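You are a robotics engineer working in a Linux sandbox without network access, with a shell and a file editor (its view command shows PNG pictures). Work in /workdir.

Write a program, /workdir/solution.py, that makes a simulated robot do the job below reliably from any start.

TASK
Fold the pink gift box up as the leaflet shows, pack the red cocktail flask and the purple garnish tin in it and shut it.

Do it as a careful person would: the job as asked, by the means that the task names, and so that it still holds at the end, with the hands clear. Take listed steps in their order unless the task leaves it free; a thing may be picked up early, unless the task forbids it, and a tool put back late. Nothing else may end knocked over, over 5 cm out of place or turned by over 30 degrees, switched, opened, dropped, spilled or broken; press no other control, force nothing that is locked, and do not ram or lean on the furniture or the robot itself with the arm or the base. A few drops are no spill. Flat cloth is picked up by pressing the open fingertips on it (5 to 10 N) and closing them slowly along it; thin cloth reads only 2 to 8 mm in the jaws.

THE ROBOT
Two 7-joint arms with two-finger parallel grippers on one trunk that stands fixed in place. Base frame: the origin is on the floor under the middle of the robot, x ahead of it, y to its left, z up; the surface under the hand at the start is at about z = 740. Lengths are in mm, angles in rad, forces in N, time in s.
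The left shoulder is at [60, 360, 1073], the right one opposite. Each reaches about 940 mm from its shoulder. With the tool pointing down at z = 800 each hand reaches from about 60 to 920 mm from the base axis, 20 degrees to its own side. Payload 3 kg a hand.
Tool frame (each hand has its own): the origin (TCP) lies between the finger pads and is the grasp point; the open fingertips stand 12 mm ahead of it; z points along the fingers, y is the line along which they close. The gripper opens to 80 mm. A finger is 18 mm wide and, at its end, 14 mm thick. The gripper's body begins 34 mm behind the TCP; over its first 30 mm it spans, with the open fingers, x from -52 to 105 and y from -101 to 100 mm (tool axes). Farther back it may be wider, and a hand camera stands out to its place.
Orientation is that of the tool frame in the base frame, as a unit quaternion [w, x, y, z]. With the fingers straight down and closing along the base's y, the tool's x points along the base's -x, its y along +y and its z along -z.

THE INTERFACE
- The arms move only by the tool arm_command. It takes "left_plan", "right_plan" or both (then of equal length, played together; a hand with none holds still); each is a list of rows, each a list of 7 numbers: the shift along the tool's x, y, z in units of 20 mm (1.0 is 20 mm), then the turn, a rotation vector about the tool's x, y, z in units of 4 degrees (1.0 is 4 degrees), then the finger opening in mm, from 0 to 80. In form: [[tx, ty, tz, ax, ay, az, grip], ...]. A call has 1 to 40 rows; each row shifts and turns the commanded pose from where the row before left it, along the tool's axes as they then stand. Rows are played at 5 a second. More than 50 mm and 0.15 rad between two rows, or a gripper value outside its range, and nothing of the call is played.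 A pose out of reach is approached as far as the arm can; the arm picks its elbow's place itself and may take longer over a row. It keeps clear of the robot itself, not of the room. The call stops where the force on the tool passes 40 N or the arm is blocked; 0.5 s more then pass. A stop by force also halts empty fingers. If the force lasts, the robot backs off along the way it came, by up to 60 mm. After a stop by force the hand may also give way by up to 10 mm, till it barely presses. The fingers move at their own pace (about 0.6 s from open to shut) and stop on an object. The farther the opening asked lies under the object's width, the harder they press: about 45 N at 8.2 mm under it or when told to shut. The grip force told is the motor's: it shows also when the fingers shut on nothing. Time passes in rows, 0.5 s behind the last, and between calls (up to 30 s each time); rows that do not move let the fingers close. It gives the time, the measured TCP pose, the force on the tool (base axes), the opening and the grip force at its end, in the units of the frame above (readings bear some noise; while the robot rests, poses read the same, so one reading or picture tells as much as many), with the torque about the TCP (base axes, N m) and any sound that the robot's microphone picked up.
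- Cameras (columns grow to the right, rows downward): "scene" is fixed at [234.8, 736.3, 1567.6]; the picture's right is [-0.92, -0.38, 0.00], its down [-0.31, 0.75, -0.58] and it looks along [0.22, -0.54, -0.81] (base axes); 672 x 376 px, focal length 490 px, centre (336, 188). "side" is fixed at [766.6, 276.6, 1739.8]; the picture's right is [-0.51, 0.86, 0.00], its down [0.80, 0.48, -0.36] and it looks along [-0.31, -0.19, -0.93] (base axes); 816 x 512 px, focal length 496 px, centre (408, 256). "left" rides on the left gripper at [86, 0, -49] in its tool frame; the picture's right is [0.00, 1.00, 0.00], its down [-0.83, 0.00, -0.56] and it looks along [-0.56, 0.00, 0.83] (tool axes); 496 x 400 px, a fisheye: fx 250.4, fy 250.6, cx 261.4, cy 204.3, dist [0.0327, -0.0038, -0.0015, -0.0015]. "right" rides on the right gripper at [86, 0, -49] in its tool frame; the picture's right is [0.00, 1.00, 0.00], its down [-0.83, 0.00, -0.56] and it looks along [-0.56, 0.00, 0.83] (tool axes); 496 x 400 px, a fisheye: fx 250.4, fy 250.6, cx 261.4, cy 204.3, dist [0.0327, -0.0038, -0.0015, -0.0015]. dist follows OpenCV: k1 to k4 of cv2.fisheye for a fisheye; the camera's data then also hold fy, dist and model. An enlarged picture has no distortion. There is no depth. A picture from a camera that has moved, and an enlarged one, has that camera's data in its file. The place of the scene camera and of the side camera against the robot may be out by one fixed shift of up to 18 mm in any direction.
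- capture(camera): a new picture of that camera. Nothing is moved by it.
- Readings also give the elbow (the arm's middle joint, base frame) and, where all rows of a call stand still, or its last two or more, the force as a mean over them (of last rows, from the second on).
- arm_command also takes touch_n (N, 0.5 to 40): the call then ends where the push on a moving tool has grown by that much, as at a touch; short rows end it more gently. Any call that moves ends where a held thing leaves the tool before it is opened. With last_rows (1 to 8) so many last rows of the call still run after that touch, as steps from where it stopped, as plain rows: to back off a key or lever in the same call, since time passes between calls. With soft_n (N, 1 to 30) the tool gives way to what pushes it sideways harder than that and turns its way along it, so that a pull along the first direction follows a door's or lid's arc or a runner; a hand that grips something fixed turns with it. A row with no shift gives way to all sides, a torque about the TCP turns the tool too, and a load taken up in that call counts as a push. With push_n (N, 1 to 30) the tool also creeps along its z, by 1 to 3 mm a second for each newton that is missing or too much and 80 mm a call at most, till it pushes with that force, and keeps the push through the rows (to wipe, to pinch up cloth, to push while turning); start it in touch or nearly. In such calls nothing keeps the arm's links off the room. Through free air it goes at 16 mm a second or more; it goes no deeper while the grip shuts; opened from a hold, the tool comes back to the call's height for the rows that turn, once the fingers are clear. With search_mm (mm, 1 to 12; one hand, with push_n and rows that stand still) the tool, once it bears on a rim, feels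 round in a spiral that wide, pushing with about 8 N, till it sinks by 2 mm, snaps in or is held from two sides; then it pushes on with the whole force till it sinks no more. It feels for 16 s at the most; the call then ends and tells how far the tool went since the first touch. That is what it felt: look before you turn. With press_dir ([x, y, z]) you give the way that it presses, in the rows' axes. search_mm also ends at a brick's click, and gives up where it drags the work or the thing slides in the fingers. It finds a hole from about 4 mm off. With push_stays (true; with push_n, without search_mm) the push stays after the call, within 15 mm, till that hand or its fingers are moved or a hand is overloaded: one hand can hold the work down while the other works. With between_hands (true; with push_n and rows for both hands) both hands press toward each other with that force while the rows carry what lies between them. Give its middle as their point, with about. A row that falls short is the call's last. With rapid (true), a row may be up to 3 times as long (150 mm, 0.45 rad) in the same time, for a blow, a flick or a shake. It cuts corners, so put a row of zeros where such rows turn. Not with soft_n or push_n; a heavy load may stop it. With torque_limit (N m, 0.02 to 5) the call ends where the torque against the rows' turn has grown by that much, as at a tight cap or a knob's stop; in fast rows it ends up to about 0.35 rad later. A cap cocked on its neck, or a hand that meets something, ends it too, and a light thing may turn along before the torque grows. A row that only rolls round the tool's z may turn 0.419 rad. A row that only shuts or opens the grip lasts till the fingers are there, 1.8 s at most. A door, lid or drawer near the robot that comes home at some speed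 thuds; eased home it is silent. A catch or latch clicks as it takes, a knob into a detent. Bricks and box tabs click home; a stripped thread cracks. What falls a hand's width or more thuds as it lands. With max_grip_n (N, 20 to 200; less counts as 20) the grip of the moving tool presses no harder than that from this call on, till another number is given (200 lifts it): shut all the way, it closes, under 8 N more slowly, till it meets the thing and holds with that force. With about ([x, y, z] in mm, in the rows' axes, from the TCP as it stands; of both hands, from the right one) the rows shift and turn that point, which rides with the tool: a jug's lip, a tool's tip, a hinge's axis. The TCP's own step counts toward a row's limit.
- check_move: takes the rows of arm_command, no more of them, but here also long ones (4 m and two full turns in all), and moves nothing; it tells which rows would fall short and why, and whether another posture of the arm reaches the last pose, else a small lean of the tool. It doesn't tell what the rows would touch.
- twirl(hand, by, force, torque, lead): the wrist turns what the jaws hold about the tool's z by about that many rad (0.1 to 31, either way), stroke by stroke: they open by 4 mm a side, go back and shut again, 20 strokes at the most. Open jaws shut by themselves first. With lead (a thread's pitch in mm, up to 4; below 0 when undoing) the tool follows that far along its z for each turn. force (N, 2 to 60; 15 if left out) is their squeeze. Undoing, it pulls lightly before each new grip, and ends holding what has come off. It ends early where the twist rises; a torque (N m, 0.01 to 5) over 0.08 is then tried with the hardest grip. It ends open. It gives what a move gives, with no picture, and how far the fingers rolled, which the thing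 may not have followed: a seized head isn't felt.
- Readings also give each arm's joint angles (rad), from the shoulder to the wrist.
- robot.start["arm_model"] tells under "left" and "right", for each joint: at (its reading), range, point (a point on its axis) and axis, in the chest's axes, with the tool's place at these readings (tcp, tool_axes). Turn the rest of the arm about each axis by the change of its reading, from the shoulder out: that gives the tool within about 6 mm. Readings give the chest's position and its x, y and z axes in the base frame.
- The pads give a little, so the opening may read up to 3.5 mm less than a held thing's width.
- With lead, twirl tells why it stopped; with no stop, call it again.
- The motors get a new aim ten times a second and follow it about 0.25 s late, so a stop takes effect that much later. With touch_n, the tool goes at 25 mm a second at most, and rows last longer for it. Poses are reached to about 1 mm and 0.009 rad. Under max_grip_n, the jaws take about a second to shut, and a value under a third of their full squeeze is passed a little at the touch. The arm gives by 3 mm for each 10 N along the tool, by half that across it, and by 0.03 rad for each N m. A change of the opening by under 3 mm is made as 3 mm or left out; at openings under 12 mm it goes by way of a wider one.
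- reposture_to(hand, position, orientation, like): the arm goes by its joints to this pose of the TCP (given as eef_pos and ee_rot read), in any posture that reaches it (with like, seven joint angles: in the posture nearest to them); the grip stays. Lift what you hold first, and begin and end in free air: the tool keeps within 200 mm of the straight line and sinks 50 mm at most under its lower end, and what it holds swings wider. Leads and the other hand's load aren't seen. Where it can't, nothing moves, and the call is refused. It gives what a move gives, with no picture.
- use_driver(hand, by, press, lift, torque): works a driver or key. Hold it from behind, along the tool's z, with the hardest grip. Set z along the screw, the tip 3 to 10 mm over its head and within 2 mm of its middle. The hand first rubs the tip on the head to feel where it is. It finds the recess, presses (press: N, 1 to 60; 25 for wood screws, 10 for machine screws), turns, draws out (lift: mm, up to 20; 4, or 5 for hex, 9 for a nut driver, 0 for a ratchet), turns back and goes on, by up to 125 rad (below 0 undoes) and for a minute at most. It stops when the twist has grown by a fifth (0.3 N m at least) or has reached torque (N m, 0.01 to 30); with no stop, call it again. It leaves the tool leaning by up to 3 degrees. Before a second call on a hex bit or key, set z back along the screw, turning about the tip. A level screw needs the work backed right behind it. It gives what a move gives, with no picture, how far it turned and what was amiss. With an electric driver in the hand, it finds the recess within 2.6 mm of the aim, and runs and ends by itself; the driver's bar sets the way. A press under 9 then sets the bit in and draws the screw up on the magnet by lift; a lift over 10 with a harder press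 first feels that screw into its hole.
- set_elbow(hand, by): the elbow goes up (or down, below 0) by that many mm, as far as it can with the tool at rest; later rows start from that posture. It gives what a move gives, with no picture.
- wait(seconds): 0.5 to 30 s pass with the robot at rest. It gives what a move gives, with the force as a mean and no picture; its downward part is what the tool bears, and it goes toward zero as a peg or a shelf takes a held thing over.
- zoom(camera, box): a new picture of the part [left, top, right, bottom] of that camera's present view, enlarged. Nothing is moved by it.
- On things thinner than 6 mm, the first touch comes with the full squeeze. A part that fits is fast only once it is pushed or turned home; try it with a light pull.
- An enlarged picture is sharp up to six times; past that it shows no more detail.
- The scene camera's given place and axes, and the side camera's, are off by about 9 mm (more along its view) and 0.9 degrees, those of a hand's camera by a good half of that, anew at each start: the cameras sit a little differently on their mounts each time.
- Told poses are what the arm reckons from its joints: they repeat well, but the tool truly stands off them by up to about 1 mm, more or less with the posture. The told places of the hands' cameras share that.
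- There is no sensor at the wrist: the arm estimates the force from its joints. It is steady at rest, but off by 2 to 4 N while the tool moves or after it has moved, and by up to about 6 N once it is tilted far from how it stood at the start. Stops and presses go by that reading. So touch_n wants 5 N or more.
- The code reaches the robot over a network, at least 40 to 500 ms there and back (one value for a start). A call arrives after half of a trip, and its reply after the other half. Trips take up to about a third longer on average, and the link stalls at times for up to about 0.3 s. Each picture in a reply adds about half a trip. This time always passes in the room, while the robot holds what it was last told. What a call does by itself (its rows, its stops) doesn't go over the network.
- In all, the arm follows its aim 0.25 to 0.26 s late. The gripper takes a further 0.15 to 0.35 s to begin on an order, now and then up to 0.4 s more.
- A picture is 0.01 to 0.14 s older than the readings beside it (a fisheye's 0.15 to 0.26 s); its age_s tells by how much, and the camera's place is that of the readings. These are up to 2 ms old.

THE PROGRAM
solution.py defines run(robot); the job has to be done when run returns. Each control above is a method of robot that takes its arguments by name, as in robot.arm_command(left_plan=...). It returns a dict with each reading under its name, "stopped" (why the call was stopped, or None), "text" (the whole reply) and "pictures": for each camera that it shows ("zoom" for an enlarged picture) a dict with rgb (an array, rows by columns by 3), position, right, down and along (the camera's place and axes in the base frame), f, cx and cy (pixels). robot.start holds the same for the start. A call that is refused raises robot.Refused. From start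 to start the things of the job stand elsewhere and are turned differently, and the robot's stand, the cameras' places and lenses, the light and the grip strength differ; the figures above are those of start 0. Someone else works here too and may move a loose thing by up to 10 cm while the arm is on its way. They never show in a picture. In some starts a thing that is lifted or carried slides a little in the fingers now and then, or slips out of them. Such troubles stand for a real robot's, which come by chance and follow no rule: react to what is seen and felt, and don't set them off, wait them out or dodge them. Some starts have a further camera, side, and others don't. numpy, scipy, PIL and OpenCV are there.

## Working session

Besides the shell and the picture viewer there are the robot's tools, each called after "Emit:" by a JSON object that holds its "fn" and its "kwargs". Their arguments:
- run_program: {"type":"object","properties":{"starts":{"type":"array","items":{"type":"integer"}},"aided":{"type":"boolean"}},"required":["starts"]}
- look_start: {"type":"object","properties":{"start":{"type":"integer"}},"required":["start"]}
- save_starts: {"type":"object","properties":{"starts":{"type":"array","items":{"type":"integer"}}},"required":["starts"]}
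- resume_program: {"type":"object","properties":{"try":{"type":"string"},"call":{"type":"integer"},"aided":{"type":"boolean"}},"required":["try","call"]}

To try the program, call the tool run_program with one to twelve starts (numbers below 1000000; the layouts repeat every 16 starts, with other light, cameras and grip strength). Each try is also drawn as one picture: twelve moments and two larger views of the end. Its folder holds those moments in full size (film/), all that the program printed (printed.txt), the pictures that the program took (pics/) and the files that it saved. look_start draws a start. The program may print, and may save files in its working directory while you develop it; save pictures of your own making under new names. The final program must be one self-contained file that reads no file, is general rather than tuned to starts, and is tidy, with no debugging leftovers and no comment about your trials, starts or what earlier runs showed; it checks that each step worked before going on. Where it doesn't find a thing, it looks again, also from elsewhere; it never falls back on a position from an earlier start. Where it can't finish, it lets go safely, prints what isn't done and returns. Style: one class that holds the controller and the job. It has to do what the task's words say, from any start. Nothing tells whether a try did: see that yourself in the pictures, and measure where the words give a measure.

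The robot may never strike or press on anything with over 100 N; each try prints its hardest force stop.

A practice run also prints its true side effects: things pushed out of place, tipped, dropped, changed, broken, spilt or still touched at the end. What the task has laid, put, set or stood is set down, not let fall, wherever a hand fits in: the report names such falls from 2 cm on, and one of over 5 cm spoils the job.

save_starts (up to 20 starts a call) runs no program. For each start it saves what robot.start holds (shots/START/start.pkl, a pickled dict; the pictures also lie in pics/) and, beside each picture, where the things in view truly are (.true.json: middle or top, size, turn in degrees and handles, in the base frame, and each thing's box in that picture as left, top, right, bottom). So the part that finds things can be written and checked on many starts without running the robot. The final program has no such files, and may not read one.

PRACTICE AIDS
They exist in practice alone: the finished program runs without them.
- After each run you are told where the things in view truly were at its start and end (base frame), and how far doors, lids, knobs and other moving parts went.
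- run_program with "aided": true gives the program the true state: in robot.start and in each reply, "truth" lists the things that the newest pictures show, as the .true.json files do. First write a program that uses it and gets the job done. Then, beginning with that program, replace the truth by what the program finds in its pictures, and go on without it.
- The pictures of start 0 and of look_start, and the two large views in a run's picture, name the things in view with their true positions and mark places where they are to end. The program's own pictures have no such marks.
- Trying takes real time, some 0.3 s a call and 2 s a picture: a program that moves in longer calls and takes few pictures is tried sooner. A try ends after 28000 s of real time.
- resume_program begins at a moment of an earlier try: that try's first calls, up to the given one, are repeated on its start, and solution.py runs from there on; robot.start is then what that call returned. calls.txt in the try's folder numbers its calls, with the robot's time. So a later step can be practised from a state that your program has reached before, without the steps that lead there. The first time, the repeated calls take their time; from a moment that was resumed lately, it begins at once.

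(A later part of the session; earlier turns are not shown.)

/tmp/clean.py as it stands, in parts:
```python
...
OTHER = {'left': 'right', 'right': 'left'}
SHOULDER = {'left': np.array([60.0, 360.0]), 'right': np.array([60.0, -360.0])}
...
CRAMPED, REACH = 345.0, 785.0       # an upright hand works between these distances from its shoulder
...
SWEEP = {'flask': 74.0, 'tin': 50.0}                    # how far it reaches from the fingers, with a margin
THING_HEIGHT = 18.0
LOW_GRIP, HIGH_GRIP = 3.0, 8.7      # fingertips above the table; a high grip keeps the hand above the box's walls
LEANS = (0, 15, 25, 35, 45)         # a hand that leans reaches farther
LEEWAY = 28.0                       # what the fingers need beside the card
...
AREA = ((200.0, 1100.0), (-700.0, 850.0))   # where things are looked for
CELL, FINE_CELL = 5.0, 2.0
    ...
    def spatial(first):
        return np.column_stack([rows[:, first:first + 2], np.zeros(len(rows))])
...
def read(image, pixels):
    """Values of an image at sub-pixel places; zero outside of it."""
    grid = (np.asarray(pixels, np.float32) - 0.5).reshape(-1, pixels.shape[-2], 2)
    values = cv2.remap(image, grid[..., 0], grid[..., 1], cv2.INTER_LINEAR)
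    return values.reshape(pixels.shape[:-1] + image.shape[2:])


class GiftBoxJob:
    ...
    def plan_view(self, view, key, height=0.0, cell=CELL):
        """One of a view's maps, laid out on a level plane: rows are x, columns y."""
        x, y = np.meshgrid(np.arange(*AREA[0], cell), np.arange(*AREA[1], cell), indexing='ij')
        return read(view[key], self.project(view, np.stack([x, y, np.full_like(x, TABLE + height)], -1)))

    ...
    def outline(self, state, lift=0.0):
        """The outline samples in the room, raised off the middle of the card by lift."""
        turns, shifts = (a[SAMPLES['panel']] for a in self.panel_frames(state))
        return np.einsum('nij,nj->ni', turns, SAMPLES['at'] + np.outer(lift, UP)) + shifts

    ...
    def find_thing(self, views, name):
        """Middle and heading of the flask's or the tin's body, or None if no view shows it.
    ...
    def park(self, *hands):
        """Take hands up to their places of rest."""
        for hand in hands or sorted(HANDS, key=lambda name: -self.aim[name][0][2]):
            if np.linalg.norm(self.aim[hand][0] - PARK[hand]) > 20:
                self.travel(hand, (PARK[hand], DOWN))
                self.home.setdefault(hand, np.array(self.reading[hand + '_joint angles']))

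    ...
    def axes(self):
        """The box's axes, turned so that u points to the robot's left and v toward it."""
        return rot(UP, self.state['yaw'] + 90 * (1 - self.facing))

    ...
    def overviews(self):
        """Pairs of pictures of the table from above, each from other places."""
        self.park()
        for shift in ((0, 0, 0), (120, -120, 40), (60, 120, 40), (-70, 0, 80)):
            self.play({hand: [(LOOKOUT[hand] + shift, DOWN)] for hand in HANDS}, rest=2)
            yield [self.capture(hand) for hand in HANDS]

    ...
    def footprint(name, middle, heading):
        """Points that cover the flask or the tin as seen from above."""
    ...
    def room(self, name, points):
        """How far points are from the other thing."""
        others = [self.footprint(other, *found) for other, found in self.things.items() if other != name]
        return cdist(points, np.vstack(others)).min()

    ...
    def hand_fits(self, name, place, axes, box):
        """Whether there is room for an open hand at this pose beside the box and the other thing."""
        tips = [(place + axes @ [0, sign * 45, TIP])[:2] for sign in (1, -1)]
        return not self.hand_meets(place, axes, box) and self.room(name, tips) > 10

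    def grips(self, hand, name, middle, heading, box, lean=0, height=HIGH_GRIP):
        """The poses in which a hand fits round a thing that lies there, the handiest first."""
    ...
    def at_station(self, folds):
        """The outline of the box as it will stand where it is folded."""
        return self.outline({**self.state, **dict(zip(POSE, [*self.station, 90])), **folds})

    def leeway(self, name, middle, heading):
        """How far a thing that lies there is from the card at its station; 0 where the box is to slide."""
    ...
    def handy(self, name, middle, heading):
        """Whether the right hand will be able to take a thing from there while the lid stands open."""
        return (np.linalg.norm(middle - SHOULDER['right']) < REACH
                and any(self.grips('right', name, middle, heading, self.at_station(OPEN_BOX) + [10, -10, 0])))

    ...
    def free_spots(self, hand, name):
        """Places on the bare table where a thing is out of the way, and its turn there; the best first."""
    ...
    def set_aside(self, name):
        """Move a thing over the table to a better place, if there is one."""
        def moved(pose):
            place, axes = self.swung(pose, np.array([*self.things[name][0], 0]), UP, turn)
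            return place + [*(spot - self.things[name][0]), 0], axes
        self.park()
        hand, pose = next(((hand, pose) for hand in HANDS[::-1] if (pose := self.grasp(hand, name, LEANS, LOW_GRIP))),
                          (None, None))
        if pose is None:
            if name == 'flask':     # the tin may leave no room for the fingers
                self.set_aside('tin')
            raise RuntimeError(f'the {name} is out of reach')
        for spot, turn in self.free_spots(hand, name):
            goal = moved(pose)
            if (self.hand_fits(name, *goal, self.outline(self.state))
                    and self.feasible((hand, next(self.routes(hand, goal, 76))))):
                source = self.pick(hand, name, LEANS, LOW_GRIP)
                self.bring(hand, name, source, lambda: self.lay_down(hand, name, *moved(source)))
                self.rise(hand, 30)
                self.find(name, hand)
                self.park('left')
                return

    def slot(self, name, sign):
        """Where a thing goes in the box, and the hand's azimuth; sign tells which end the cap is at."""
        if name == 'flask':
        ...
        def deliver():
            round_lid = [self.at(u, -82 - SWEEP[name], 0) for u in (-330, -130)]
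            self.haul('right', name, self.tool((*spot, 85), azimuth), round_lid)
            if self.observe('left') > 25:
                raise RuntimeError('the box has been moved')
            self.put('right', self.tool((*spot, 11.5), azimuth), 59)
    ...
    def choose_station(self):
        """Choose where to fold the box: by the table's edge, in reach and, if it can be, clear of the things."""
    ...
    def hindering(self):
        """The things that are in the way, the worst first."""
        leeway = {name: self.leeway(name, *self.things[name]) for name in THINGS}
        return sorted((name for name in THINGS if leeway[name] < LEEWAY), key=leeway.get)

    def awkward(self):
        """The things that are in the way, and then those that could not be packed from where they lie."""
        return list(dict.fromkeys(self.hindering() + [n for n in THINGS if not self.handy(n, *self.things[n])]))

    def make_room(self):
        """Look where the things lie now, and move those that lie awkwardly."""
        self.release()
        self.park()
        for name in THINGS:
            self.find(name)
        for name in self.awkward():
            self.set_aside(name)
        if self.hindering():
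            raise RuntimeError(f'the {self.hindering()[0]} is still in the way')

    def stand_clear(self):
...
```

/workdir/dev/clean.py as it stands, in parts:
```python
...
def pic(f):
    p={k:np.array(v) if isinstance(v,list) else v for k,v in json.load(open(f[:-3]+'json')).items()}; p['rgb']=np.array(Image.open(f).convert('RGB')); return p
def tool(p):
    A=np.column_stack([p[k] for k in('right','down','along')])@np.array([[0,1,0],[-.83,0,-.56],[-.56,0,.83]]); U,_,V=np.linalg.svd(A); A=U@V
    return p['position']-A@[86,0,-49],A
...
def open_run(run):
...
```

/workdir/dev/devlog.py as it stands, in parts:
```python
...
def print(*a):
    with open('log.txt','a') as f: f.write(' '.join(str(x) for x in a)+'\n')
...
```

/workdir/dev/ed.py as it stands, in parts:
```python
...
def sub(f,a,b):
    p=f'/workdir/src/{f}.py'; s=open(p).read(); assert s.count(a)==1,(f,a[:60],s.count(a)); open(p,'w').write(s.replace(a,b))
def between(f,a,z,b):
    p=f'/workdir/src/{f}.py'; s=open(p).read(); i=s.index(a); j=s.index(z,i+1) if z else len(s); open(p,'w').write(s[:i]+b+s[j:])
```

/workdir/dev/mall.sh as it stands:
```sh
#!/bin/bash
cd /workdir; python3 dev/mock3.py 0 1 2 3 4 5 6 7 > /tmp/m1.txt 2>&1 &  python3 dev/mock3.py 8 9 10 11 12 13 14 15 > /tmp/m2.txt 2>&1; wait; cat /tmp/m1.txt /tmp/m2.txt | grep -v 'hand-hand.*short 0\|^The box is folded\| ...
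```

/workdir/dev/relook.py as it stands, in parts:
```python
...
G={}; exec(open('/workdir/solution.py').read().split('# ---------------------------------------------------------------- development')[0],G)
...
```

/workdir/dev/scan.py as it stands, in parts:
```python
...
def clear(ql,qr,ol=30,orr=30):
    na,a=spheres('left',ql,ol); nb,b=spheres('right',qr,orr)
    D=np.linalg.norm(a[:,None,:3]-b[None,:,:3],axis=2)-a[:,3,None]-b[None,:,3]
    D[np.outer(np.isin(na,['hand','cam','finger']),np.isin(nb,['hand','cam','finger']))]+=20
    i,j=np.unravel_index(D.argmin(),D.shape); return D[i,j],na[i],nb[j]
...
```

```bash
cd /workdir && cat > dev/room.py <<'EOF'
# room.py: replay make_room's planning of run 084_start151 offline
import sys; sys.path.insert(0,'/workdir/dev')
from clean import *
s,F,view=open_run('084_start151')
print('state',{k:round(s.state[k],1) for k in G['POSE']},'edge',s.edge,s.table_end)
def pair(a,b):
    return [view(F[a],tool(pic(F[b]))),view(F[b],tool(pic(F[a])))]
wide=pair(7,8); V=pair(10,11)+pair(13,14)
s.things={n:s.find_thing(wide+V,n) for n in G['THINGS']}; print(s.things)
s.choose_station(); print('station',s.station,'awkward',s.awkward())
for n in s.things: print(n,'leeway',s.leeway(n,*s.things[n]),'handy',s.handy(n,*s.things[n]))
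over=pair(60,61)
s.overviews=lambda: iter([over])
s.things={n:s.find_thing(over,n) for n in G['THINGS']}; print(s.things)
for n in s.things: print(n,'leeway',s.leeway(n,*s.things[n]),'handy',s.handy(n,*s.things[n]))
pose=next(s.grips('right','flask',*s.things['flask'],s.outline(s.state),0,3.0))
print(list(s.free_spots('right','flask',pose)))
wood=np.max([s.plan_view(v,'wood') for v in over],0)
im=cv2.resize((np.clip(wood,0,1)*255).astype(np.uint8),None,fx=4,fy=4,interpolation=0); im=cv2.cvtColor(im,cv2.COLOR_GRAY2BGR)
def dot(p,c):
    r,cc=(np.array(p[:2])-[200,-700])/5*4; cv2.circle(im,(int(cc),int(r)),1,c,-1)
for p in s.at_station({}): dot(p,(255,0,255))
for n,c in (('flask',(0,0,255)),('tin',(255,0,0))):
    for p in s.footprint(n,*s.things[n]): dot(p,c)
for a in np.linspace(-1,1,400): dot(G['SHOULDER']['right']+785*np.array([np.cos(a),np.sin(a)]),(0,200,0))
cv2.imwrite('/tmp/room.png',im[200:680,250:900])
EOF
python3 dev/room.py
```

```text
state {'x': np.float64(639.4), 'y': np.float64(233.9), 'yaw': np.float64(71.4)} edge 515.0 -225.0
{'flask': (array([781.3, -74.1]), np.float64(60.06848907470703)), 'tin': (array([ 594., -173.]), np.float64(315.0))}
station [606.  153.7] awkward ['tin', 'flask']
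flask leeway 13.188248936037535 handy False
tin leeway -31.438385009765625 handy True
{'flask': (array([781.6, -73.3]), np.float64(60.64224624633789)), 'tin': (array([ 750., -176.]), np.float64(0.0))}
flask leeway 13.77716004682553 handy False
tin leeway 38.54706988685336 handy True
[]
```

View /tmp/room.png

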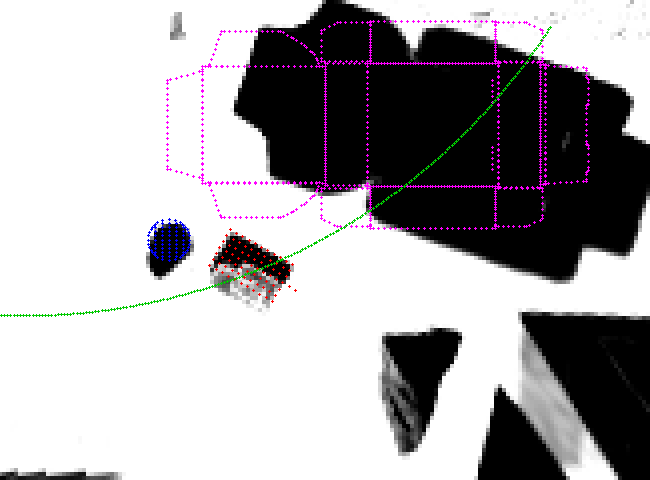

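```bash
cd /workdir && cat > dev/room2.py <<'EOF'
# room2.py: all allowed places of each thing alone on the short table, and the pairs that go together
import sys,time; sys.path.insert(0,'/workdir/dev')
from clean import *
from scipy.spatial.distance import cdist
s,F,view=open_run('084_start151')
SH=G['SHOULDER']['right']
f0=(np.array([781.6,-73.3]),60.6); t0=(np.array([594.,-173.]),0.)
for edge,end in ((510,-230),(515,-225),(520,-220)):
    s.edge,s.table_end=edge,end; s.things={'flask':f0,'tin':t0}; s.choose_station()
    corner=np.array([edge,end]); C={}
    t=time.time()
    for name,other in (('flask','tin'),('tin','flask')):
        s.things={name:{'flask':f0,'tin':t0}[name],other:(np.array([2000.,2000.]),0)}
        C[name]=[]
        for x in np.arange(700,860,10):
            for y in np.arange(end,0,10):
                spot=np.array([x,y],float)
                if np.linalg.norm(spot-SH)>785: continue
                for turn in ((0,45,-45,90,22,-22,67,-67) if name=='flask' else (0,)):
                    h=s.things[name][1]+turn; p=s.footprint(name,spot,h)
                    if np.any(p<corner+12) or s.leeway(name,spot,h)<31: continue
                    C[name].append((spot,h,turn,s.handy(name,spot,h)))
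    print(edge,end,s.station,{n:(len(c),sum(k[3] for k in c)) for n,c in C.items()},round(time.time()-t,1))
    for f in C['flask']:
        if not f[3]: continue
        good=[]
        for t_ in C['tin']:
            s.things={'flask':f[:2],'tin':t_[:2]}
            gap=s.room('tin',s.footprint('tin',*t_[:2]))
            if gap>20 and s.handy('flask',*f[:2]) and s.handy('tin',*t_[:2]): good.append((round(gap),*t_[0]))
        if good: print('   flask',f[0],round(f[1]),'turn',f[2],'tin places',len(good),'best',max(good))
EOF
python3 dev/room2.py | cut -c1-170 | head -90; for r in 083_start135 076_start119 074_start103; do echo $r; cat runs/$r/printed.txt; done
```

```text
510 -230 [601. 161.] {'flask': (194, 167), 'tin': (69, 60)} 3.5
   flask [ 760. -180.] -6 turn -67 tin places 2 best (32, np.float64(800.0), np.float64(-100.0))
   flask [ 770. -180.] -6 turn -67 tin places 1 best (31, np.float64(800.0), np.float64(-100.0))
   flask [ 780. -180.] -6 turn -67 tin places 1 best (30, np.float64(800.0), np.float64(-100.0))
   flask [ 790. -180.] 16 turn -45 tin places 1 best (23, np.float64(800.0), np.float64(-100.0))
   flask [ 790. -150.] 106 turn 45 tin places 1 best (26, np.float64(720.0), np.float64(-190.0))
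   flask [ 790. -150.] 128 turn 67 tin places 1 best (28, np.float64(720.0), np.float64(-190.0))
   flask [ 790. -140.] 106 turn 45 tin places 1 best (29, np.float64(720.0), np.float64(-190.0))
   flask [ 790. -130.] 106 turn 45 tin places 2 best (32, np.float64(720.0), np.float64(-190.0))
   flask [ 790. -130.] 39 turn -22 tin places 1 best (21, np.float64(720.0), np.float64(-190.0))
   flask [ 790. -120.] 61 turn 0 tin places 1 best (24, np.float64(720.0), np.float64(-190.0))
   flask [ 790. -120.] 106 turn 45 tin places 3 best (34, np.float64(720.0), np.float64(-190.0))
   flask [ 790. -120.] 83 turn 22 tin places 1 best (22, np.float64(720.0), np.float64(-190.0))
   flask [ 790. -120.] 39 turn -22 tin places 1 best (27, np.float64(720.0), np.float64(-190.0))
   flask [ 790. -110.] 106 turn 45 tin places 4 best (39, np.float64(720.0), np.float64(-190.0))
   flask [ 790. -110.] 83 turn 22 tin places 2 best (29, np.float64(720.0), np.float64(-190.0))
   flask [ 800. -180.] 16 turn -45 tin places 1 best (25, np.float64(800.0), np.float64(-100.0))
   flask [ 800. -170.] 83 turn 22 tin places 1 best (25, np.float64(720.0), np.float64(-190.0))
   flask [ 800. -160.] 106 turn 45 tin places 1 best (33, np.float64(720.0), np.float64(-190.0))
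   flask [ 800. -160.] 83 turn 22 tin places 1 best (24, np.float64(720.0), np.float64(-190.0))
   flask [ 800. -160.] 128 turn 67 tin places 1 best (30, np.float64(720.0), np.float64(-190.0))
   flask [ 800. -150.] 106 turn 45 tin places 2 best (36, np.float64(720.0), np.float64(-190.0))
   flask [ 800. -150.] 151 turn 90 tin places 1 best (22, np.float64(720.0), np.float64(-190.0))
   flask [ 800. -150.] 83 turn 22 tin places 1 best (22, np.float64(720.0), np.float64(-190.0))
   flask [ 800. -150.] 128 turn 67 tin places 2 best (36, np.float64(720.0), np.float64(-190.0))
   flask [ 800. -140.] 106 turn 45 tin places 3 best (39, np.float64(720.0), np.float64(-190.0))
   flask [ 800. -140.] 83 turn 22 tin places 1 best (24, np.float64(720.0), np.float64(-190.0))
   flask [ 800. -140.] 39 turn -22 tin places 1 best (23, np.float64(720.0), np.float64(-190.0))
   flask [ 800. -140.] 128 turn 67 tin places 3 best (42, np.float64(720.0), np.float64(-190.0))
   flask [ 800. -130.] 61 turn 0 tin places 1 best (23, np.float64(720.0), np.float64(-190.0))
   flask [ 800. -130.] 106 turn 45 tin places 4 best (41, np.float64(720.0), np.float64(-190.0))
   flask [ 800. -130.] 16 turn -45 tin places 1 best (24, np.float64(720.0), np.float64(-190.0))
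   flask [ 800. -130.] 83 turn 22 tin places 1 best (26, np.float64(720.0), np.float64(-190.0))
   flask [ 800. -130.] 39 turn -22 tin places 2 best (29, np.float64(720.0), np.float64(-190.0))
   flask [ 800. -130.] 128 turn 67 tin places 4 best (48, np.float64(720.0), np.float64(-190.0))
   flask [ 800. -130.] -6 turn -67 tin places 1 best (25, np.float64(720.0), np.float64(-190.0))
   flask [ 800. -120.] 61 turn 0 tin places 2 best (30, np.float64(720.0), np.float64(-190.0))
   flask [ 800. -120.] 106 turn 45 tin places 5 best (44, np.float64(720.0), np.float64(-190.0))
   flask [ 800. -120.] 16 turn -45 tin places 2 best (29, np.float64(720.0), np.float64(-190.0))
   flask [ 800. -120.] 83 turn 22 tin places 2 best (30, np.float64(720.0), np.float64(-190.0))
   flask [ 800. -120.] 39 turn -22 tin places 3 best (35, np.float64(720.0), np.float64(-190.0))
   flask [ 800. -120.] 128 turn 67 tin places 7 best (54, np.float64(720.0), np.float64(-190.0))
   flask [ 800. -120.] -6 turn -67 tin places 5 best (33, np.float64(720.0), np.float64(-190.0))
   flask [ 800. -110.] 61 turn 0 tin places 5 best (38, np.float64(720.0), np.float64(-190.0))
   flask [ 800. -110.] 106 turn 45 tin places 7 best (48, np.float64(720.0), np.float64(-190.0))
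   flask [ 800. -110.] 16 turn -45 tin places 8 best (35, np.float64(720.0), np.float64(-190.0))
   flask [ 800. -110.] 83 turn 22 tin places 4 best (36, np.float64(720.0), np.float64(-190.0))
   flask [ 800. -110.] 39 turn -22 tin places 5 best (42, np.float64(720.0), np.float64(-190.0))
   flask [ 800. -110.] 128 turn 67 tin places 11 best (60, np.float64(720.0), np.float64(-190.0))
   flask [ 800. -110.] -6 turn -67 tin places 13 best (41, np.float64(720.0), np.float64(-190.0))
   flask [ 800. -100.] 61 turn 0 tin places 9 best (47, np.float64(720.0), np.float64(-190.0))
   flask [ 800. -100.] 106 turn 45 tin places 10 best (52, np.float64(720.0), np.float64(-190.0))
   flask [ 800. -100.] 16 turn -45 tin places 17 best (43, np.float64(720.0), np.float64(-190.0))
   flask [ 800. -100.] 83 turn 22 tin places 9 best (43, np.float64(720.0), np.float64(-190.0))
   flask [ 800. -100.] 39 turn -22 tin places 10 best (48, np.float64(720.0), np.float64(-190.0))
   flask [ 800. -100.] 128 turn 67 tin places 15 best (66, np.float64(720.0), np.float64(-190.0))
   flask [ 800. -100.] -6 turn -67 tin places 22 best (50, np.float64(720.0), np.float64(-190.0))
   flask [ 810. -180.] 16 turn -45 tin places 1 best (28, np.float64(800.0), np.float64(-100.0))
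   flask [ 810. -180.] -6 turn -67 tin places 1 best (27, np.float64(800.0), np.float64(-100.0))
   flask [ 810. -170.] 16 turn -45 tin places 1 best (21, np.float64(720.0), np.float64(-190.0))
   flask [ 810. -170.] 83 turn 22 tin places 3 best (35, np.float64(720.0), np.float64(-190.0))
   flask [ 810. -160.] 106 turn 45 tin places 3 best (43, np.float64(720.0), np.float64(-190.0))
   flask [ 810. -160.] 16 turn -45 tin places 1 best (24, np.float64(720.0), np.float64(-190.0))
   flask [ 810. -160.] 151 turn 90 tin places 1 best (22, np.float64(720.0), np.float64(-190.0))
   flask [ 810. -160.] 83 turn 22 tin places 3 best (34, np.float64(720.0), np.float64(-190.0))
   flask [ 810. -160.] 128 turn 67 tin places 3 best (38, np.float64(720.0), np.float64(-190.0))
   flask [ 810. -150.] 61 turn 0 tin places 1 best (21, np.float64(720.0), np.float64(-190.0))
   flask [ 810. -150.] 106 turn 45 tin places 4 best (46, np.float64(720.0), np.float64(-190.0))
   flask [ 810. -150.] 16 turn -45 tin places 1 best (27, np.float64(720.0), np.float64(-190.0))
   flask [ 810. -150.] 151 turn 90 tin places 2 best (29, np.float64(720.0), np.float64(-190.0))
   flask [ 810. -150.] 83 turn 22 tin places 3 best (32, np.float64(720.0), np.float64(-190.0))
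   flask [ 810. -150.] 39 turn -22 tin places 1 best (24, np.float64(720.0), np.float64(-190.0))
   flask [ 810. -150.] 128 turn 67 tin places 4 best (44, np.float64(720.0), np.float64(-190.0))
   flask [ 810. -150.] -6 turn -67 tin places 1 best (21, np.float64(720.0), np.float64(-190.0))
   flask [ 810. -140.] 61 turn 0 tin places 1 best (25, np.float64(720.0), np.float64(-190.0))
   flask [ 810. -140.] 106 turn 45 tin places 5 best (48, np.float64(720.0), np.float64(-190.0))
   flask [ 810. -140.] 16 turn -45 tin places 1 best (29, np.float64(720.0), np.float64(-190.0))
   flask [ 810. -140.] 151 turn 90 tin places 5 best (36, np.float64(720.0), np.float64(-190.0))
   flask [ 810. -140.] 83 turn 22 tin places 3 best (34, np.float64(720.0), np.float64(-190.0))
   flask [ 810. -140.] 39 turn -22 tin places 2 best (31, np.float64(720.0), np.float64(-190.0))
   flask [ 810. -140.] 128 turn 67 tin places 5 best (50, np.float64(720.0), np.float64(-190.0))
   flask [ 810. -140.] -6 turn -67 tin places 1 best (25, np.float64(720.0), np.float64(-190.0))
   flask [ 810. -130.] 61 turn 0 tin places 2 best (30, np.float64(720.0), np.float64(-190.0))
   flask [ 810. -130.] 106 turn 45 tin places 7 best (51, np.float64(720.0), np.float64(-190.0))
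   flask [ 810. -130.] 16 turn -45 tin places 2 best (32, np.float64(720.0), np.float64(-190.0))
   flask [ 810. -130.] 151 turn 90 tin places 7 best (45, np.float64(720.0), np.float64(-190.0))
   flask [ 810. -130.] 83 turn 22 tin places 3 best (35, np.float64(720.0), np.float64(-190.0))
   flask [ 810. -130.] 39 turn -22 tin places 4 best (37, np.float64(720.0), np.float64(-190.0))
   flask [ 810. -130.] 128 turn 67 tin places 7 best (56, np.float64(720.0), np.float64(-190.0))
   flask [ 810. -130.] -6 turn -67 tin places 2 best (32, np.float64(720.0), np.float64(-190.0))
083_start135
raise the near side: not done yet
The box is folded, packed and shut.
076_start119
raise the near side: not done yet
The box is folded, packed and shut.
074_start103
The box is folded, packed and shut.
```

```bash
cd /workdir && cat dev/ed.py; cat src/build.sh; grep -n "def free_spots\|def make_room\|^OTHER\|^SHIFTS\|def set_aside" src/*.py; grep -n "OTHER\[" src/*.py | wc -l; grep -n "OTHER" src/*.py | grep -v "OTHER\["; sed -n 80,140p dev/mock3.py
```

```text
# from ed import sub, between : exact edits in src/
def sub(f,a,b):
    p=f'/workdir/src/{f}.py'; s=open(p).read(); assert s.count(a)==1,(f,a[:60],s.count(a)); open(p,'w').write(s.replace(a,b))
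def between(f,a,z,b):
    p=f'/workdir/src/{f}.py'; s=open(p).read(); i=s.index(a); j=s.index(z,i+1) if z else len(s); open(p,'w').write(s[:i]+b+s[j:])
#!/bin/bash
# build.sh [dev files...]
cd /workdir; cat src/a_head.py src/a2_init.py src/b_see.py src/b2_things.py src/c_move.py src/d_hold.py src/e_job.py "$@" > solution.py
python3 -m pyflakes solution.py 2>/dev/null; python3 -c "compile(open('solution.py').read(),'s','exec')" && wc -l solution.py
src/a_head.py:18:OTHER = {'left': 'right', 'right': 'left'}
src/a_head.py:53:SHIFTS = (0, 110, -110, 190, -190)  # where the box may wait, beside its station, for a thing to be fetched
src/e_job.py:169:    def free_spots(self, hand, name, pose):
src/e_job.py:194:    def set_aside(self, name):
src/e_job.py:322:    def make_room(self):
12
src/a_head.py:18:OTHER = {'left': 'right', 'right': 'left'}
        s.robot.n+=1
        for n in p:
            if 'wing' in n and s.state[n]>0: s.state[n]=92
            if n=='back' and s.state['flap']>0 and s.state[n]==44 and not s.state['tipped'] and not hasattr(s,'sag'): s.state[n]=s.sag=26
        return 0
    def find(s,n,h=0): return 0
    def fit(s,v,st,p=()): return st
    def find_box(s,*p): s.park()
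    def put(s,h,pose,o):
        super().put(h,pose,o); n=s.cur; s.things[n]=(pose[0][:2],np.degrees(np.arctan2(pose[1][1,0],pose[1][0,0]))+s.rel if o>70 else 0)
        if o>70: print("   put",h,n,pose[0].round(),round(s.things[n][1]),s.state["front"]>0,s.state["back"]>0)
    def leaflet(s,way):
        L=truth(s.no).get('leaflet')
        if not L: return None
        P=np.vstack([np.stack(np.meshgrid(*(np.linspace(*sp,5) for sp in b)),-1).reshape(-1,3) for b in G['HAND_BLOCKS']]); Rz=G['rot'](G['UP'],L['yaw'])
        return round(min(np.linalg.norm(np.maximum(np.abs((w[0]+P@w[1].T-L['centre'])@Rz)-np.array(L['size'])/2,0),axis=1).min() for w in way))
    def haul(s,h,n,g,c=()):
        mv=s.move; p0=s.aim[h][0]
        def move(hand,way,**k): print('   haul',n,h,'z',' '.join(str(round(w[0][2]-752)) for w in way),'leaflet',s.leaflet(way),'from',((p0-s.at(0,0,0))@s.axes).round()[:2],'turn',round(s.heading(h,g[1])-s.heading(h,s.aim[h][1]))); mv(hand,way,**k)
        s.move=move; super().haul(h,n,g,c); del s.move
    def pick(s,h,n,*a): s.cur=n; p=super().pick(h,n,*a); s.rel=s.things[n][1]-np.degrees(np.arctan2(p[1][1,0],p[1][0,0])); return p
if __name__=='__main__':
  for st in [a for a in sys.argv[1:] if a!='-v']:
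    r=R(st); j=J(r); j.no=int(st); j.run(); print("START",st,{n:round(j.lee[n]) for n in j.lee},'calls',r.n,'time',round(r.s['clock']),j.station,'reposture',r.dev if V else (len(r.dev),max(r.dev or [0]))); R.dev=[]
    last=None; out=[]
    for name,w,short,lim,sw in r.log:
        top=name.split('/')[0]
        if not out or out[-1][0]!=top: out.append([top,(999,),0,(9,''),None,''])
        o=out[-1]
        if w<o[1]: o[1]=w; o[4]=sw; o[5]=name[len(top):]
        o[2]=max(o[2],short); o[3]=min(o[3],lim)
    for top,w,short,lim,sw,sub in out:
        if V or w[0]<18 or short>2 or lim[0]<.03: print(f'  {top+sub:44} {w[0]:4.0f} {"-".join(w[1:]):14} sw{sw} short {short:.0f} lim {lim[0]} {lim[1]}')
```

```bash
cd /workdir && cat > dev/e22.py <<'EOF'
from ed import *
sub('a_head',"OTHER = {'left': 'right', 'right': 'left'}","OTHER = {'left': 'right', 'right': 'left', 'flask': 'tin', 'tin': 'flask'}")
sub('a_head',"THING_HEIGHT = 18.0\n","TURNS = {'flask': (0, 45, -45, 90), 'tin': (0,)}        # by which it may be turned to fit a place\nTHING_HEIGHT = 18.0\n")
between('e_job','    def free_spots(self, hand, name, pose):','    def set_aside(self, name):','''    def clear_spots(self, name, bare, turn, spare=0):
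        """The spots on the bare table where a thing, turned by so much, lies clear of the box; the nearest first."""
        middle, heading = self.things[name]
        own, corner = self.footprint(name, middle, heading), np.array([self.edge, self.table_end])
        spots = [np.array([x, y]) for x in np.arange(corner[0], 900, 10) for y in np.arange(corner[1], 200, 10)]
        for spot in sorted(spots, key=lambda spot: np.linalg.norm(spot - middle)):
            points = self.footprint(name, spot, heading + turn)
            if np.linalg.norm(spot - SHOULDER['right']) > REACH - 2 * spare or np.any(points < corner + 12 + spare):
                continue
            rows, columns = ((points - np.array(AREA)[:, 0]) / CELL).round().astype(int).T
            if (np.all((bare[rows, columns] > 0) | (cdist(points, own).min(1) < 35))
                    and self.leeway(name, spot, heading + turn) > LEEWAY + 3 + spare):
                yield spot

    def refuges(self, name, bare):
        """The footprints of the places to which a thing could go, if it still has to be moved."""
        if name in self.packed or name not in self.awkward():
            return []
        places = ((spot, self.things[name][1] + turn)
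                  for turn in TURNS[name] for spot in self.clear_spots(name, bare, turn))
        return [self.footprint(name, *place) for place in places if self.handy(name, *place)]

    def free_spots(self, hand, name, pose):
        """Places where a hand can leave a thing out of the way, and its turn.

        The best come first: those from which it can be packed and that leave a place for the other thing.
        """
        def suits(spot):
            points = self.footprint(name, spot, heading + turn)
            return (np.linalg.norm(spot - SHOULDER[hand]) < reach and self.room(name, points) > 20 + spare
                    and self.hand_fits(hand, name, *self.moved(name, pose, spot, turn), box)
                    and (not handy or self.handy(name, spot, heading + turn))
                    and (not kept or any(cdist(points, refuge).min() > 32 for refuge in kept)))
        middle, heading = self.things[name]
        wood = np.max([self.plan_view(view, 'wood') for view in next(self.overviews())], 0)
        bare = cv2.erode((wood > 0.5).astype(np.uint8), np.ones((5, 5), np.uint8))
        box, reach = self.outline(self.state), max(REACH, np.linalg.norm(middle - SHOULDER[hand]))
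        demands = [(True, [])] if self.leeway(name, middle, heading) > LEEWAY else [(True, []), (False, [])]
        if refuges := self.refuges(OTHER[name], bare):
            demands.insert(0, (True, refuges))
        for (handy, kept), spare, turn in product(demands, (16, 8, 0), TURNS[name]):
            yield from ((spot, turn) for spot in islice(filter(suits, self.clear_spots(name, bare, turn, spare)), 1))

''')
sub('e_job','''"""Move a thing over the table to a better place, if there is one."""''','''"""Move a thing over the table to a better place; tells whether there was one."""''')
sub('e_job','''                self.park('left')
                return

    def make_way''','''                self.park('left')
                return True
        return False

    def make_way''')
sub('e_job','''        for name in self.awkward():
            self.set_aside(name)
''','''        for name in self.awkward():
            if not self.set_aside(name) and name in self.hindering():
                self.set_aside(OTHER[name])     # it may lie on the only free place
                break
''')
EOF
cd dev && python3 e22.py && cd .. && src/build.sh && awk 'length>120' solution.py
cat > dev/room3.py <<'EOF'
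# room3.py: play make_room on the short table (real map of the wood, planned places with errors), old or new code
import sys,time; sys.path.insert(0,'/workdir/dev')
import relook
if len(sys.argv)>1: relook.G.clear(); exec(open(sys.argv[1]).read(),relook.G)
from clean import *
s,F,view=open_run('084_start151')
pair=lambda a,b:[view(F[a],tool(pic(F[b]))),view(F[b],tool(pic(F[a])))]
wood=np.maximum(*[np.max([s.plan_view(v,'wood') for v in pair(*p)],0) for p in ((7,8),(60,61))])
rng=np.random.default_rng(0); log=[]
s.overviews=lambda: iter([[0]]); s.plan_view=lambda *a: wood
for k in ('park','release','rise','find'): setattr(s,k,lambda *a:0)
s.feasible=lambda *a: True; s.routes=lambda *a: iter([[]])
def grasp(hand,name,leans=(0,),height=8.7,like=None):
    for lean in leans:
        if np.linalg.norm(s.things[name][0]-G['SHOULDER'][hand])<790+3.5*lean:
            for p in s.grips(hand,name,*s.things[name],s.outline(s.state),lean,height): return p
s.grasp=grasp; s.pick=lambda h,n,*a: grasp(h,n,*a)
def bring(hand,name,source,deliver):
    def lay(h,n,place,axes):
        Q=axes@source[1].T; m,hd=s.things[n]
        s.things[n]=((place+Q@(np.array([*m,0])-source[0]*[1,1,0]))[:2]+rng.normal(0,2.5,2),hd+np.degrees(np.arctan2(Q[1,0],Q[0,0])))
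        log.append(f'{n}->{s.things[n][0].round()},{s.things[n][1]:.0f}')
    s.lay_down=lay; deliver()
s.bring=bring
cases=[(e,t,(594,-173)) for e in (505,510,515,520) for t in (-235,-230,-225,-220)]+[(515,-225,(750,-176)),(520,-220,(755,-170))]
for edge,end,tin in cases:
    s.edge,s.table_end=edge,end; s.things={'flask':(np.array([781.6,-73.3]),60.6),'tin':(np.array(tin,float),0.)}; s.choose_station(); log.clear(); t=time.time()
    for k in range(4):
        try: s.make_room(); break
        except RuntimeError as e: log.append('!')
    print(edge,end,s.station.round(),' '.join(log),'| left',s.awkward(),f'{time.time()-t:.0f}s',flush=True)
EOF
nproc; python3 dev/room3.py > /tmp/new.txt 2>&1 & python3 dev/room3.py keep/solution_083.py > /tmp/old.txt 2>&1; wait; echo OLD; cat /tmp/old.txt; echo NEW; cat /tmp/new.txt
```

```text
1822 solution.py
2
OLD
505 -235 [596. 168.] tin->[ 725. -185.],0 flask->[ 797. -135.],106 | left [] 1s
505 -230 [596. 168.] tin->[ 724. -179.],0 flask->[798. -88.],61 | left ['flask'] 1s
505 -225 [596. 168.] tin->[ 733. -178.],0 flask->[793. -85.],61 | left [] 1s
505 -220 [596. 168.] tin->[ 729. -171.],0 flask->[792. -92.],61 | left [] 1s
510 -235 [601. 161.] tin->[ 739. -176.],0 flask->[ 801. -102.],61 | left [] 1s
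510 -230 [601. 161.] tin->[ 740. -177.],0 flask->[798. -99.],61 | left [] 1s
510 -225 [601. 161.] tin->[ 742. -175.],0 flask->[ 798. -107.],106 | left [] 1s
510 -220 [601. 161.] tin->[ 749. -169.],0 ! ! ! ! | left ['flask'] 11s
515 -235 [606. 154.] tin->[ 742. -186.],0 flask->[ 805. -114.],61 | left [] 1s
515 -230 [606. 154.] tin->[ 756. -179.],0 flask->[793. -90.],106 | left ['flask'] 3s
515 -225 [606. 154.] tin->[ 757. -171.],0 ! ! ! ! | left ['flask'] 12s
515 -220 [606. 154.] tin->[ 742. -176.],0 flask->[ 808. -118.],106 | left ['flask'] 2s
520 -235 [611. 146.] tin->[ 761. -186.],0 ! ! ! ! | left ['flask'] 14s
520 -230 [611. 146.] tin->[ 764. -175.],0 ! ! ! ! | left ['flask'] 13s
520 -225 [611. 146.] tin->[ 755. -182.],0 ! ! ! ! | left ['flask'] 13s
520 -220 [611. 146.] tin->[ 751. -183.],0 flask->[800. -98.],106 | left ['flask'] 3s
515 -225 [606. 154.] ! ! ! ! | left ['flask'] 13s
520 -220 [611. 146.] ! ! ! ! | left ['flask'] 11s
NEW
505 -235 [596. 168.] tin->[ 725. -185.],0 flask->[ 797. -135.],106 | left [] 5s
505 -230 [596. 168.] tin->[ 724. -179.],0 flask->[798. -88.],61 | left ['flask'] 5s
505 -225 [596. 168.] tin->[ 733. -178.],0 flask->[793. -85.],61 | left [] 5s
505 -220 [596. 168.] tin->[ 709. -181.],0 flask->[ 782. -112.],61 | left ['flask'] 3s
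510 -235 [601. 161.] tin->[ 719. -196.],0 flask->[ 801. -152.],106 | left [] 5s
510 -230 [601. 161.] tin->[ 720. -187.],0 flask->[798. -99.],61 | left [] 5s
510 -225 [601. 161.] tin->[ 732. -175.],0 flask->[ 798. -107.],61 | left [] 5s
510 -220 [601. 161.] tin->[ 729. -179.],0 flask->[ 797. -101.],61 | left [] 4s
515 -235 [606. 154.] tin->[ 725. -194.],0 flask->[ 806. -114.],61 | left ['flask'] 5s
515 -230 [606. 154.] tin->[ 733. -190.],0 flask->[ 807. -116.],61 | left ['flask'] 5s
515 -225 [606. 154.] tin->[ 732. -181.],0 flask->[ 808. -113.],61 | left ['flask'] 4s
515 -220 [606. 154.] tin->[ 746. -181.],0 flask->[ 809. -115.],106 | left ['flask'] 6s
520 -235 [611. 146.] tin->[ 745. -192.],0 flask->[ 811. -138.],106 | left [] 5s
520 -230 [611. 146.] tin->[ 760. -178.],0 tin->[ 757. -179.],0 ! tin->[ 761. -178.],0 ! tin->[ 757. -182.],0 ! tin->[ 759. -183.],0 ! | left ['flask'] 42s
520 -225 [611. 146.] tin->[ 754. -186.],0 flask->[ 801. -106.],61 | left ['flask'] 8s
520 -220 [611. 146.] tin->[ 754. -177.],0 tin->[ 752. -186.],0 ! flask->[800. -98.],106 | left ['flask'] 17s
515 -225 [606. 154.] tin->[ 738. -187.],0 ! flask->[ 810. -118.],61 | left ['flask'] 11s
520 -220 [611. 146.] tin->[ 758. -168.],0 ! tin->[ 760. -165.],0 ! tin->[ 760. -172.],0 ! tin->[ 759. -173.],0 ! | left ['flask'] 34s
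```

```bash
cd /workdir && cat > dev/edges.py <<'EOF'
import sys; sys.path.insert(0,'/workdir/dev')
from clean import *
EDGE={0:(360,-280),1:(410,-280),2:(410,-325),3:(460,-225),4:(510,-425),5:(460,-430),6:(410,-280),7:(510,-230),8:(410,-280),9:(460,-370),10:(460,-330),11:(410,-425),12:(360,-425),13:(360,-330),14:(460,-425),15:(510,-430)}
for d in sys.argv[1:]:
    run=os.path.basename(d); n=int(run.split('start')[1])
    try:
        s,F,view=open_run(run); print(run,n%16,s.edge-EDGE[n%16][0],s.table_end-EDGE[n%16][1],flush=True)
    except Exception as e: print(run,'err',e)
EOF
(OMP_NUM_THREADS=1 python3 dev/edges.py runs/074* runs/076* runs/078_start12[0-5] > /tmp/e1.txt 2>&1 &
OMP_NUM_THREADS=1 python3 dev/edges.py runs/083* runs/084* runs/078_start12[6-9] runs/078_start13* > /tmp/e2.txt 2>&1; wait); cat /tmp/e1.txt /tmp/e2.txt | awk '{print $3}' | sort -n | uniq -c; echo; cat /tmp/e1.txt /tmp/e2.txt | awk '{print $4}' | sort -n | uniq -c; cat /tmp/e1.txt /tmp/e2.txt | awk '$2==7||$2==3'
```

```text
      3 -5.0
     55 0.0
      2 5.0

      2 -10.0
      8 -5.0
     38 0.0
     12 5.0
074_start103 7 0.0 0.0
074_start99 3 0.0 -5.0
076_start115 3 0.0 0.0
076_start119 7 0.0 0.0
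083_start135 7 0.0 5.0
084_start147 3 0.0 0.0
084_start151 7 5.0 5.0
078_start131 3 0.0 0.0
```

```bash
cd /workdir && timeout 560 bash dev/mall.sh | grep -v haul | cut -c1-170
```

```text
   put right tin [ 580. -220.  755.] 0 False False
START 0 {'flask': 65, 'tin': -94} calls 539 time 933 [451.  150.3] reposture (79, 195)
  raise_far_side/square_up/pinch_side/approach/travel   14 upper-l6       sw[-6, -7] short 0 lim 0.22 l4
  fold_ear                                       12 motor-motor    sw[4, -9] short 0 lim 0.06 l4
  crease_flap/fold                               16 cam-hand       sw[11, 2] short 0 lim 0.22 r4
   put right flask [740. -70. 755.] 231 False False
START 1 {'flask': -80, 'tin': 117} calls 517 time 903 [501.  165.3] reposture (60, 6)
  fold_ear                                        8 motor-motor    sw[5, -9] short 0 lim 0.14 l4
  crease_flap/fold                               16 cam-hand       sw[13, 2] short 0 lim 0.38 r4
   put right tin [ 470. -245.  755.] 0 False False
START 2 {'flask': 34, 'tin': -55} calls 519 time 908 [501.  165.3] reposture (62, 6)
  fold_ear                                        8 motor-motor    sw[5, -9] short 0 lim 0.14 l4
  crease_flap/fold                               16 cam-hand       sw[13, 2] short 0 lim 0.38 r4
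   put right flask [ 760. -135.  755.] 167 False False
   put left tin [758. -44. 758.] 0 False False
START 3 {'flask': -95, 'tin': 161} calls 618 time 999 [551.  180.3] reposture (69, 6)
  fold_ear                                        6 motor-motor    sw[12, -8] short 0 lim 0.26 l4
  crease_flap/fold                               16 cam-hand       sw[15, 4] short 0 lim 0.55 r4
START 4 {'flask': 115, 'tin': 154} calls 478 time 861 [601.   160.99] reposture (46, 6)
  fold_ear                                        4 motor-motor    sw[13, -7] short 0 lim 0.44 l4
  crease_flap/fold                               16 cam-hand       sw[15, 5] short 0 lim 0.57 l7
START 5 {'flask': 129, 'tin': 155} calls 485 time 874 [551.  180.3] reposture (53, 6)
  raise_far_side/fold                            17 motor-l6       sw[3, 13] short 0 lim 0.47 l4
  fold_ear                                        6 motor-motor    sw[12, -8] short 0 lim 0.27 l4
  crease_flap/fold                               16 cam-hand       sw[15, 4] short 0 lim 0.56 r4
   put right tin [ 680. -150.  755.] 0 False False
   put right flask [710. -40. 755.] 106 False False
START 6 {'flask': -29, 'tin': -40} calls 554 time 956 [501.  165.3] reposture (72, 6)
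  fold_ear                                        8 motor-motor    sw[5, -9] short 0 lim 0.14 l4
  crease_flap/fold                               16 cam-hand       sw[13, 2] short 0 lim 0.38 r4
   put right tin [ 720. -190.  755.] 0 False False
   put right flask [ 800. -100.  755.] 60 False False
START 7 {'flask': 17, 'tin': -24} calls 526 time 911 [601.   160.99] reposture (44, 6)
  fold_ear                                        4 motor-motor    sw[13, -7] short 0 lim 0.44 l4
  crease_flap/fold                               16 cam-hand       sw[15, 5] short 0 lim 0.57 l7
   put right flask [ 720. -200.  755.] -48 False False
   put right tin [ 618. -220.  757.] 0 False False
START 8 {'flask': -34, 'tin': 227} calls 558 time 945 [501.  165.3] reposture (64, 6)
  fold_ear                                        8 motor-motor    sw[5, -9] short 0 lim 0.14 l4
  crease_flap/fold                               16 cam-hand       sw[13, 2] short 0 lim 0.38 r4
START 9 {'flask': 82, 'tin': 117} calls 489 time 876 [551.  180.3] reposture (57, 6)
  fold_ear                                        6 motor-motor    sw[12, -8] short 0 lim 0.27 l4
  crease_flap/fold                               16 cam-hand       sw[15, 4] short 0 lim 0.56 r4
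START 10 {'flask': 54, 'tin': 200} calls 487 time 871 [551.  180.3] reposture (55, 6)
  fold_ear                                        6 motor-motor    sw[12, -8] short 0 lim 0.27 l4
  crease_flap/fold                               16 cam-hand       sw[15, 4] short 0 lim 0.56 r4
START 11 {'flask': 146, 'tin': 148} calls 494 time 882 [501.  165.3] reposture (62, 6)
  fold_ear                                        8 motor-motor    sw[5, -9] short 0 lim 0.14 l4
  crease_flap/fold                               16 cam-hand       sw[13, 2] short 0 lim 0.38 r4
START 12 {'flask': 237, 'tin': 59} calls 510 time 910 [451.  150.3] reposture (76, 203)
  fold_ear                                       12 motor-motor    sw[2, -9] short 0 lim 0.06 l4
  crease_flap/fold                               16 cam-hand       sw[11, 2] short 0 lim 0.22 r4
  pack                                           13 motor-motor    sw[-2, -9] short 0 lim 0.22 l4
   put right flask [ 570. -250.  755.] 69 False False
START 13 {'flask': -13, 'tin': 163} calls 540 time 944 [451.  150.3] reposture (81, 198)
  fold_ear                                       12 motor-motor    sw[4, -9] short 0 lim 0.06 l4
  crease_flap/fold                               16 cam-hand       sw[11, 2] short 0 lim 0.22 r4
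START 14 {'flask': 132, 'tin': 288} calls 488 time 876 [551.  180.3] reposture (56, 6)
  raise_far_side/fold                            17 motor-l6       sw[3, 14] short 0 lim 0.47 l4
  fold_ear                                        6 motor-motor    sw[12, -8] short 0 lim 0.27 l4
  crease_flap/fold                               16 cam-hand       sw[15, 4] short 0 lim 0.56 r4
   put right flask [ 800. -230.  755.] 238 False False
START 15 {'flask': 140, 'tin': 46} calls 526 time 932 [601.   160.99] reposture (44, 6)
  raise_far_side/fold                            15 motor-l6       sw[2, 15] short 0 lim 0.41 r2
  fold_ear                                        5 motor-motor    sw[13, -7] short 0 lim 0.43 l4
  crease_flap/fold                               16 cam-hand       sw[15, 5] short 0 lim 0.57 l7
```

Emit:
{"fn": "run_program", "kwargs": {"starts": [151]}}

```text
start 151: the program ran to its end; ended at 1054 s after 592 calls; force stops 0; side effects: none; picture: runs/085_start151/film.png
truly, at the start (base frame, mm): pink gift box middle [638.0, 234.0, 741.0], turned 161.0 degrees; red cocktail flask middle [784.0, -68.0, 749.0], turned -30.0 degrees; pink gift box inside top [638.0, 232.0, 743.0], turned 161.0 degrees; purple garnish tin middle [594.0, -173.0, 748.0], turned -81.0 degrees; pink gift box right front ear middle [575.0, 368.0, 741.0], turned to -0.0 degrees (shut 90.0, open 0.0); pink gift box lid flap middle [540.0, -60.0, 741.0], turned to 0.0 degrees (shut 90.0, open 0.0); pink gift box right side middle [540.0, 266.0, 741.0], turned to -0.0 degrees (shut 90.0, open 0.0); pink gift box front wall middle [673.0, 336.0, 741.0], turned to -0.0 degrees (shut 90.0, open 0.0); pink gift box wall top middle [682.0, 365.0, 741.0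], turned to -0.0 degrees (shut 90.0, open 0.0); pink gift box inner wall middle [691.0, 393.0, 741.0], turned to -0.0 degrees (shut 90.0, open 0.0); pink gift box lid middle [571.0, 33.0, 741.0], turned to -0.0 degrees (shut 90.0, open 0.0); pink gift box left lid wing middle [657.0, 1.0, 741.0], turned to 0.0 degrees (shut 90.0, open 0.0); pink gift box right back ear middle [506.0, 164.0, 741.0], turned to 0.0 degrees (shut 90.0, open 0.0); pink gift box right lid wing middle [482.0, 59.0, 741.0], turned to 0.0 degrees (shut 90.0, open 0.0); pink gift box left front ear middle [770.0, 303.0, 741.0], turned to -0.0 degrees (shut 90.0, open 0.0); pink gift box back wall middle [604.0, 131.0, 741.0], turned to -0.0 degrees (shut 90.0, open 0.0)
truly, at the end (base frame, mm): pink gift box middle [607.0, 168.0, 741.0], turned 180.0 degrees; red cocktail flask middle [603.0, 190.0, 752.0], turned -90.0 degrees; pink gift box inside top [607.0, 167.0, 743.0], turned 180.0 degrees; purple garnish tin middle [607.0, 129.0, 751.0], turned -172.0 degrees; pink gift box wall top middle [607.0, 247.0, 795.0], turned to 90.4 degrees (shut 90.0, open 0.0); pink gift box right front ear middle [560.0, 247.0, 768.0], turned to 89.6 degrees (shut 90.0, open 0.0); pink gift box right back ear middle [560.0, 90.0, 768.0], turned to 89.5 degrees (shut 90.0, open 0.0); pink gift box front wall middle [607.0, 250.0, 768.0], turned to 89.5 degrees (shut 90.0, open 0.0); pink gift box inner wall middle [607.0, 243.0, 768.0], turned to 88.8 degrees (shut 90.0, open 0.0); pink gift box lid flap middle [607.0, 239.0, 772.0], turned to 87.1 degrees (shut 90.0, open 0.0); pink gift box back wall middle [607.0, 86.0, 768.0], turned to 87.6 degrees (shut 90.0, open 0.0); pink gift box left front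 ear middle [655.0, 247.0, 768.0], turned to 89.6 degrees (shut 90.0, open 0.0); pink gift box left back ear middle [655.0, 90.0, 768.0], turned to 89.5 degrees (shut 90.0, open 0.0); pink gift box right side middle [530.0, 168.0, 768.0], turned to 89.7 degrees (shut 90.0, open 0.0); pink gift box right lid wing middle [536.0, 164.0, 774.0], turned to 91.4 degrees (shut 90.0, open 0.0); pink gift box lid middle [607.0, 161.0, 794.0], turned to 92.7 degrees (shut 90.0, open 0.0)
truly, parts that move: pink gift box right front ear turns from 90 (shut) to 0 (open) degrees: -0 at the start, -0 to 135.5 on the way, 89.6 at the end; pink gift box lid flap turns from 90 (shut) to 0 (open) degrees: 0 at the start, 0 to 114.3 on the way, 87.1 at the end; pink gift box right side turns from 90 (shut) to 0 (open) degrees: -0 at the start, -0 to 126.7 on the way, 89.7 at the end; pink gift box front wall turns from 90 (shut) to 0 (open) degrees: -0 at the start, -1.4 to 90.5 on the way, 89.5 at the end; pink gift box wall top turns from 90 (shut) to 0 (open) degrees: -0 at the start, -0.3 to 97.6 on the way, 90.4 at the end; pink gift box inner wall turns from 90 (shut) to 0 (open) degrees: -0 at the start, -0.2 to 100.2 on the way, 88.8 at the end; pink gift box lid turns from 90 (shut) to 0 (open) degrees: -0 at the start, -1.1 to 92.7 on the way, 92.7 at the end; pink gift box left lid wing turns from 90 (shut) to 0 (open) degrees: 0 at the start, 0 to 153.5 on the way, 91.5 at the end
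The box is folded, packed and shut.
```

```bash
cd /workdir && cp solution.py keep/solution_086.py && cp -r src keep/src_086
```

```text
(no output)
```

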